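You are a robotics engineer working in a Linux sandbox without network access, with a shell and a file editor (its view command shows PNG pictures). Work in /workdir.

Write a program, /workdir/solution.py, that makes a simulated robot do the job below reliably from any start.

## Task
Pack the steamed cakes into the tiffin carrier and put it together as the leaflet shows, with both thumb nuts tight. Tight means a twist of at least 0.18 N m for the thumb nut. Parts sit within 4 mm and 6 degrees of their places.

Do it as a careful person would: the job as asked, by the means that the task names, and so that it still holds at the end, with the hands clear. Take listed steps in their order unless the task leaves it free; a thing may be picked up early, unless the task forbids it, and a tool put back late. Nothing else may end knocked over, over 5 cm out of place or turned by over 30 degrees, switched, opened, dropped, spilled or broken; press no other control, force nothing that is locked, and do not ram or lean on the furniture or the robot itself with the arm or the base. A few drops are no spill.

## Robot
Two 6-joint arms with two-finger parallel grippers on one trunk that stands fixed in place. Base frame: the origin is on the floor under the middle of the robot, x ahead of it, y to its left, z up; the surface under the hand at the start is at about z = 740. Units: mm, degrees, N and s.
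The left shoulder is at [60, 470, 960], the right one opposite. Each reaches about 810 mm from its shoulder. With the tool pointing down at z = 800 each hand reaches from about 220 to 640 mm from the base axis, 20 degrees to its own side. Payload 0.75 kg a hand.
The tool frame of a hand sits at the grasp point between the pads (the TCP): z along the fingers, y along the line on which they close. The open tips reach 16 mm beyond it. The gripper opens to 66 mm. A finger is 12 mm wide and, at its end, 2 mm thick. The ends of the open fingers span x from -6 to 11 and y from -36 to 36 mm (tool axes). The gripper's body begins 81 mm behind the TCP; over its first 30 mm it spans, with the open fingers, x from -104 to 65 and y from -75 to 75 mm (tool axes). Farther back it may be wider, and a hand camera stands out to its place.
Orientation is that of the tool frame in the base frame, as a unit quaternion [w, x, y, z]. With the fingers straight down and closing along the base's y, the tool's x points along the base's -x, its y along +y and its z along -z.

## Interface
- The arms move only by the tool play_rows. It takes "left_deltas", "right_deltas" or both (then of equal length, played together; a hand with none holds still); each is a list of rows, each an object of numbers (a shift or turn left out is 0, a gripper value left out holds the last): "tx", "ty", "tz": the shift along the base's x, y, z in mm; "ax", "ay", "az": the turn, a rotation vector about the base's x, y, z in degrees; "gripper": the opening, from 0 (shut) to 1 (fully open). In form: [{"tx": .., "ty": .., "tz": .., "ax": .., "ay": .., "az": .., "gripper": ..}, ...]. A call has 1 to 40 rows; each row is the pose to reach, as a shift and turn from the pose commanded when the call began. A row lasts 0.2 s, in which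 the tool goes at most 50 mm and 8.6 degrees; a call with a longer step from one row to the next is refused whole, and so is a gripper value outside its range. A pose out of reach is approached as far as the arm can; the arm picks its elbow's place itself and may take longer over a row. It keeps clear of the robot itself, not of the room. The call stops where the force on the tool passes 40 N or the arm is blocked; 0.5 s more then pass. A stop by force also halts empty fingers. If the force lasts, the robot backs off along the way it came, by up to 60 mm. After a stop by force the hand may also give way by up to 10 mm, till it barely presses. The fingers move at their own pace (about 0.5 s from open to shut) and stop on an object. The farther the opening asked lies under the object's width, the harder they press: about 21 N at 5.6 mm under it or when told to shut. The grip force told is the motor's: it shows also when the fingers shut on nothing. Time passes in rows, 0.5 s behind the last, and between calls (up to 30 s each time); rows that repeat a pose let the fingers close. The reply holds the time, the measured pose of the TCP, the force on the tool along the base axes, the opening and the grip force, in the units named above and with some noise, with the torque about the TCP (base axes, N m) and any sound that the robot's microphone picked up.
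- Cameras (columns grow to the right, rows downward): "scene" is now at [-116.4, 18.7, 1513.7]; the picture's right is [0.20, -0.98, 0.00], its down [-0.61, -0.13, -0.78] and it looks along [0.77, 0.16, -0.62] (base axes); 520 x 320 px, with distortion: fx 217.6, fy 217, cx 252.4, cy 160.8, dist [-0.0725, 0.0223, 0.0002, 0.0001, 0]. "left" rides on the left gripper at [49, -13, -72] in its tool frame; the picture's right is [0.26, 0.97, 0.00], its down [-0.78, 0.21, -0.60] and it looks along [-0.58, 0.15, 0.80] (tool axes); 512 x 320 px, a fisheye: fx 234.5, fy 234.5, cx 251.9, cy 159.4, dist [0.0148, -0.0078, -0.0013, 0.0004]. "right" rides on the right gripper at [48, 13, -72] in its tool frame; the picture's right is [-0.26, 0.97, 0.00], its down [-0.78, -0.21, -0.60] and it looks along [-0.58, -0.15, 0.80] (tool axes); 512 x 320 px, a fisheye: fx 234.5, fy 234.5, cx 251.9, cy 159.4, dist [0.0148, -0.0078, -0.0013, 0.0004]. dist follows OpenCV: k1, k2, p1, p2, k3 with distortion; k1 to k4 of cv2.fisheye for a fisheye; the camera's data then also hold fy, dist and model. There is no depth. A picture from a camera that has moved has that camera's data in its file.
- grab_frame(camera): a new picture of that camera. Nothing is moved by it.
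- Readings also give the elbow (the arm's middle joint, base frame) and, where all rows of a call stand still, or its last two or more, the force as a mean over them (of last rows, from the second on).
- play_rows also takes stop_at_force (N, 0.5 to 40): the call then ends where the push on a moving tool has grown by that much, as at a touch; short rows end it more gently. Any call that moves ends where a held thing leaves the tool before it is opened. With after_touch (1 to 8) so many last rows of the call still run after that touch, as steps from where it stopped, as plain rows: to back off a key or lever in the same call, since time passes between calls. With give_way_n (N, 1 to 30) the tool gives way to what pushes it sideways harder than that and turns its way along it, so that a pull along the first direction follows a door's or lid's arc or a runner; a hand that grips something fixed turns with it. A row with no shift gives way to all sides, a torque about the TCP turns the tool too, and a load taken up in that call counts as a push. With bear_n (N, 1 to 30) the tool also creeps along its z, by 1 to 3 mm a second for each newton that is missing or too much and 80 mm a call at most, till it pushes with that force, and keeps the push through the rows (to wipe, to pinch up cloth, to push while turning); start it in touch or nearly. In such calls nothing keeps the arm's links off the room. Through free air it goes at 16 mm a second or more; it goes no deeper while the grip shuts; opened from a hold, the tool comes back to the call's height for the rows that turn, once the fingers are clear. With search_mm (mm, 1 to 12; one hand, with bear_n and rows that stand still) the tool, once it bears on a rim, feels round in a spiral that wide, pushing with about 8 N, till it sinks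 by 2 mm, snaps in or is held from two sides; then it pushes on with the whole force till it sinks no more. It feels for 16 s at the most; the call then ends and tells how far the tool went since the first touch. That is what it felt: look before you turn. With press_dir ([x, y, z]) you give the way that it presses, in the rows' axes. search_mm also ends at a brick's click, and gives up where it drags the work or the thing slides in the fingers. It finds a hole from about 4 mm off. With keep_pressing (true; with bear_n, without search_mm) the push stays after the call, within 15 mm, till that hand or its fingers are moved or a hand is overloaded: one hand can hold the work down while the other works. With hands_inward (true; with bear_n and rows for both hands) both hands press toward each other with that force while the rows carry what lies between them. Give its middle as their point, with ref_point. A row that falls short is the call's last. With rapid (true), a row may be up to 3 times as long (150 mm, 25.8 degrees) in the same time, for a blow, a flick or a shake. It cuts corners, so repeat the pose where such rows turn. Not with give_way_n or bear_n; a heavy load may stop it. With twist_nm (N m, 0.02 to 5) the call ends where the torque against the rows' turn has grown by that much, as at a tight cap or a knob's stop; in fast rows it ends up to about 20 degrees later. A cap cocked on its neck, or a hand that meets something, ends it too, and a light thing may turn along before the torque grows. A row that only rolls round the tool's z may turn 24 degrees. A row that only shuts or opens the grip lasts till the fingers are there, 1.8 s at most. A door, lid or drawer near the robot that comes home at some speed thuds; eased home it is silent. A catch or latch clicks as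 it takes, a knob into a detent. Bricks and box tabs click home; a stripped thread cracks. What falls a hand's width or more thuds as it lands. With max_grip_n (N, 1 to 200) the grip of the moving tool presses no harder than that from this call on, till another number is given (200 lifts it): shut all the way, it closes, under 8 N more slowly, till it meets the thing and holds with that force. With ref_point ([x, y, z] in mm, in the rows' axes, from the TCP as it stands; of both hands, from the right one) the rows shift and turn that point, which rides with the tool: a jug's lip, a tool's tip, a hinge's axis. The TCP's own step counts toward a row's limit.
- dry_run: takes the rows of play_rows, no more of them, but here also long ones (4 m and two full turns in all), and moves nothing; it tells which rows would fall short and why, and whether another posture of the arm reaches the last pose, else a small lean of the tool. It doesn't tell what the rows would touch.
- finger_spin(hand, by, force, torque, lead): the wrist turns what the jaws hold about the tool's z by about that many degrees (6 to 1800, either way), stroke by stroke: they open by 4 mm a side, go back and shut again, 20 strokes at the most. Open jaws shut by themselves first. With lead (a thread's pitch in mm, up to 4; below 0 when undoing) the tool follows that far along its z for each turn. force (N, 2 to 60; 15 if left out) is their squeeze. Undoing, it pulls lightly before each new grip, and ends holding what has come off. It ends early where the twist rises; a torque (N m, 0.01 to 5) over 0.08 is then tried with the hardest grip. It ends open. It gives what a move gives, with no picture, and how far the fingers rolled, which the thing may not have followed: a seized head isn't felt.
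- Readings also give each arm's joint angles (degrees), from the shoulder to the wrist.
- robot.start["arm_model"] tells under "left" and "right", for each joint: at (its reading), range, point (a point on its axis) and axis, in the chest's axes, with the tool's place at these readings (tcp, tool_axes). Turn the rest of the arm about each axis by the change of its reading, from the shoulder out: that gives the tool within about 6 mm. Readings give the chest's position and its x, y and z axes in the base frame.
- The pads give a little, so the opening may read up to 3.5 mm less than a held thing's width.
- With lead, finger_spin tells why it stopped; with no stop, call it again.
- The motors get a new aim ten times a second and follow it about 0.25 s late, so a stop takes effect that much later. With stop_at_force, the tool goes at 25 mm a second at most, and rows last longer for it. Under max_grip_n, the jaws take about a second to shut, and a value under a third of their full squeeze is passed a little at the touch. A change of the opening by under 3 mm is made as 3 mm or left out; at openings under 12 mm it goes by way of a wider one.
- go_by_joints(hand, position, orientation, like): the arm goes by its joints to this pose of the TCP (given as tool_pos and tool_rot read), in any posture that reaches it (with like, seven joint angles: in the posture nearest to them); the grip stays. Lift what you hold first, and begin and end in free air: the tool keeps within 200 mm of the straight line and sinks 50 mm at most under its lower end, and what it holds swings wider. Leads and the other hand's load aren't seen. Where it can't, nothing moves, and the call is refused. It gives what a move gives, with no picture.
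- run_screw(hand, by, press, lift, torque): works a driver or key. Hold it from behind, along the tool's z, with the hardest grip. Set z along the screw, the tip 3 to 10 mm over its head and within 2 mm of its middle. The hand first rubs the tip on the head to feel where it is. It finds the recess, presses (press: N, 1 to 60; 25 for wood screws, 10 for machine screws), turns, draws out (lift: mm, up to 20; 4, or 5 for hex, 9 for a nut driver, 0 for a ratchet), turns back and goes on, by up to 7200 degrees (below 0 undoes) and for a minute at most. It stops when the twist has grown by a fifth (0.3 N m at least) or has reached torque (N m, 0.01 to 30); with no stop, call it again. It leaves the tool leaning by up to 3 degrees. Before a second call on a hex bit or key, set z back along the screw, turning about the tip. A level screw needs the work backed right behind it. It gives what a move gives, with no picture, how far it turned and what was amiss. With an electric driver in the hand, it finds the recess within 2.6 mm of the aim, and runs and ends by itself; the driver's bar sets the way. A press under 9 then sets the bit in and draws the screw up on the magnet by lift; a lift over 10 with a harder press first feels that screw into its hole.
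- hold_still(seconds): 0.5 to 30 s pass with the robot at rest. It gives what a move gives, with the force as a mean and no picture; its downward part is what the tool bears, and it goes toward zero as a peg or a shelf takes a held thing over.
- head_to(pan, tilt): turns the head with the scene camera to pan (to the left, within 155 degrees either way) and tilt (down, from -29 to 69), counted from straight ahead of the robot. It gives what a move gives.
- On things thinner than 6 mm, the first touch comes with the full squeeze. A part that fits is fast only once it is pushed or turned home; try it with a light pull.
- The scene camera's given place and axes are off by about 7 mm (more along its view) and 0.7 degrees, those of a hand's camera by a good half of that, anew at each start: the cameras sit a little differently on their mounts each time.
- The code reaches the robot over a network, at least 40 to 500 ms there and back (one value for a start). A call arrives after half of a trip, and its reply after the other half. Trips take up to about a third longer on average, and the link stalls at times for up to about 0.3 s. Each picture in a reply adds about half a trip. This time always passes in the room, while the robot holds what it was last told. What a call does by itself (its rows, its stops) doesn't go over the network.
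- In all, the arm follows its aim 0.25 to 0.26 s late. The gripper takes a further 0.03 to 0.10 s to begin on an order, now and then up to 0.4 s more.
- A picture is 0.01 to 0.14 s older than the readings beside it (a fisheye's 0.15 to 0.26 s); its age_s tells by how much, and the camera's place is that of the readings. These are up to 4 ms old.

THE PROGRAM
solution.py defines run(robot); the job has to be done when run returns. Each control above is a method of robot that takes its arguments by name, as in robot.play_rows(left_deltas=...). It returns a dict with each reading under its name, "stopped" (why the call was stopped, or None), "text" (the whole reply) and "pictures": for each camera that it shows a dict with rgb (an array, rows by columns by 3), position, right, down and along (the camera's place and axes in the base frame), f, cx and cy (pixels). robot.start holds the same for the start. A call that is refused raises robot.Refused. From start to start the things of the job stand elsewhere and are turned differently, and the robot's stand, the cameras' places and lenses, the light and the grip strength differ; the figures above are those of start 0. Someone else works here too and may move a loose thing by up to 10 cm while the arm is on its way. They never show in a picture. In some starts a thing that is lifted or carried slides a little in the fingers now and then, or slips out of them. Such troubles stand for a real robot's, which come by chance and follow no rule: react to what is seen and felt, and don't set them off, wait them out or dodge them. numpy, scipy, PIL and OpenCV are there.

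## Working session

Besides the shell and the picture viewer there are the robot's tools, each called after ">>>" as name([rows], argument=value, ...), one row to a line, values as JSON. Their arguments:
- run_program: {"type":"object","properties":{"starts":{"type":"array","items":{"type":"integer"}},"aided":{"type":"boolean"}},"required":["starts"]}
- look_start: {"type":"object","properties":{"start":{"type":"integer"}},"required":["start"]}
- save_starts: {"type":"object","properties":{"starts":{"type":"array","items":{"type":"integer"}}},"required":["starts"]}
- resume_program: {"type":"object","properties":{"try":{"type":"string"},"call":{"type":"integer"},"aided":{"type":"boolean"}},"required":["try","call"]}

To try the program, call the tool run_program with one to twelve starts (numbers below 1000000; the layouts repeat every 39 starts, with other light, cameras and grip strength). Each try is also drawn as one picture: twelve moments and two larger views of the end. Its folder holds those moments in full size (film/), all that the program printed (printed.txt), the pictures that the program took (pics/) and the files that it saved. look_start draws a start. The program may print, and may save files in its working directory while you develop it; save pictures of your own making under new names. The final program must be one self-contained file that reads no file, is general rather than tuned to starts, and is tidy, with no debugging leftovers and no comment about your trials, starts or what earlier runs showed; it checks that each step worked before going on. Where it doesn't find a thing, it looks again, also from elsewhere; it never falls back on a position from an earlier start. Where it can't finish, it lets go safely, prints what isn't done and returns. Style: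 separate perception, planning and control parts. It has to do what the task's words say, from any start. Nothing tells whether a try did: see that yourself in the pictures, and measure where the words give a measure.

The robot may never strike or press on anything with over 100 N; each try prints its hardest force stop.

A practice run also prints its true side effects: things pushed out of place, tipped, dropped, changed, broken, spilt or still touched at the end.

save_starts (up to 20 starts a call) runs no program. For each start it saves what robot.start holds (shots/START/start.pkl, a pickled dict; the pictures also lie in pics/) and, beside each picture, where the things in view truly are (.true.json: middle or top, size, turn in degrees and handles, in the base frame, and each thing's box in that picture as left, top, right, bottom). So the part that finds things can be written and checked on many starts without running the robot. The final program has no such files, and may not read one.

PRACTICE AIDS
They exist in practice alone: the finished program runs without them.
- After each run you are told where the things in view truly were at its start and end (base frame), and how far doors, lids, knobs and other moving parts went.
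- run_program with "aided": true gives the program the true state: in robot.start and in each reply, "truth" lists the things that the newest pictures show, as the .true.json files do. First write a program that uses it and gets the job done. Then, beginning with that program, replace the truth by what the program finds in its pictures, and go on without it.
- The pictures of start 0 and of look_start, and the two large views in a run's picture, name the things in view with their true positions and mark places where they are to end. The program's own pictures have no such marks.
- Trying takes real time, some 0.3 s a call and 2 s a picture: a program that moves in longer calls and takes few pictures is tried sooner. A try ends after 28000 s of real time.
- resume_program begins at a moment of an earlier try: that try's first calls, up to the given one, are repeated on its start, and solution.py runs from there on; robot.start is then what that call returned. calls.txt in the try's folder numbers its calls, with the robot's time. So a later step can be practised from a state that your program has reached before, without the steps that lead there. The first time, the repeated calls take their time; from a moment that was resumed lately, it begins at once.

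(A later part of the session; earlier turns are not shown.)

View /workdir/v/m.png

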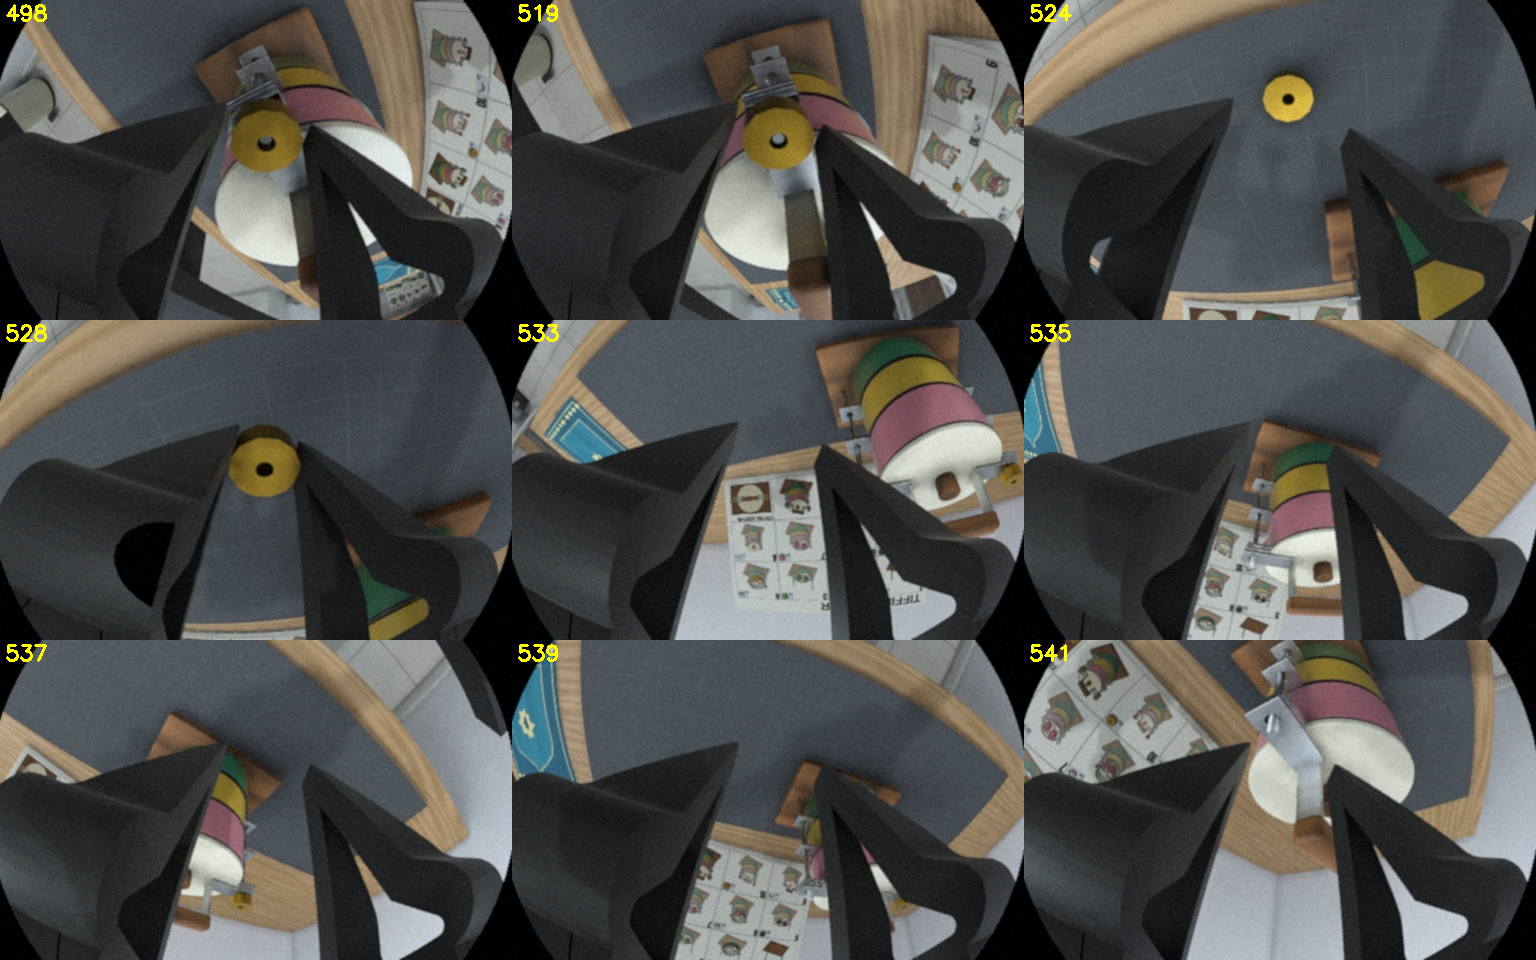

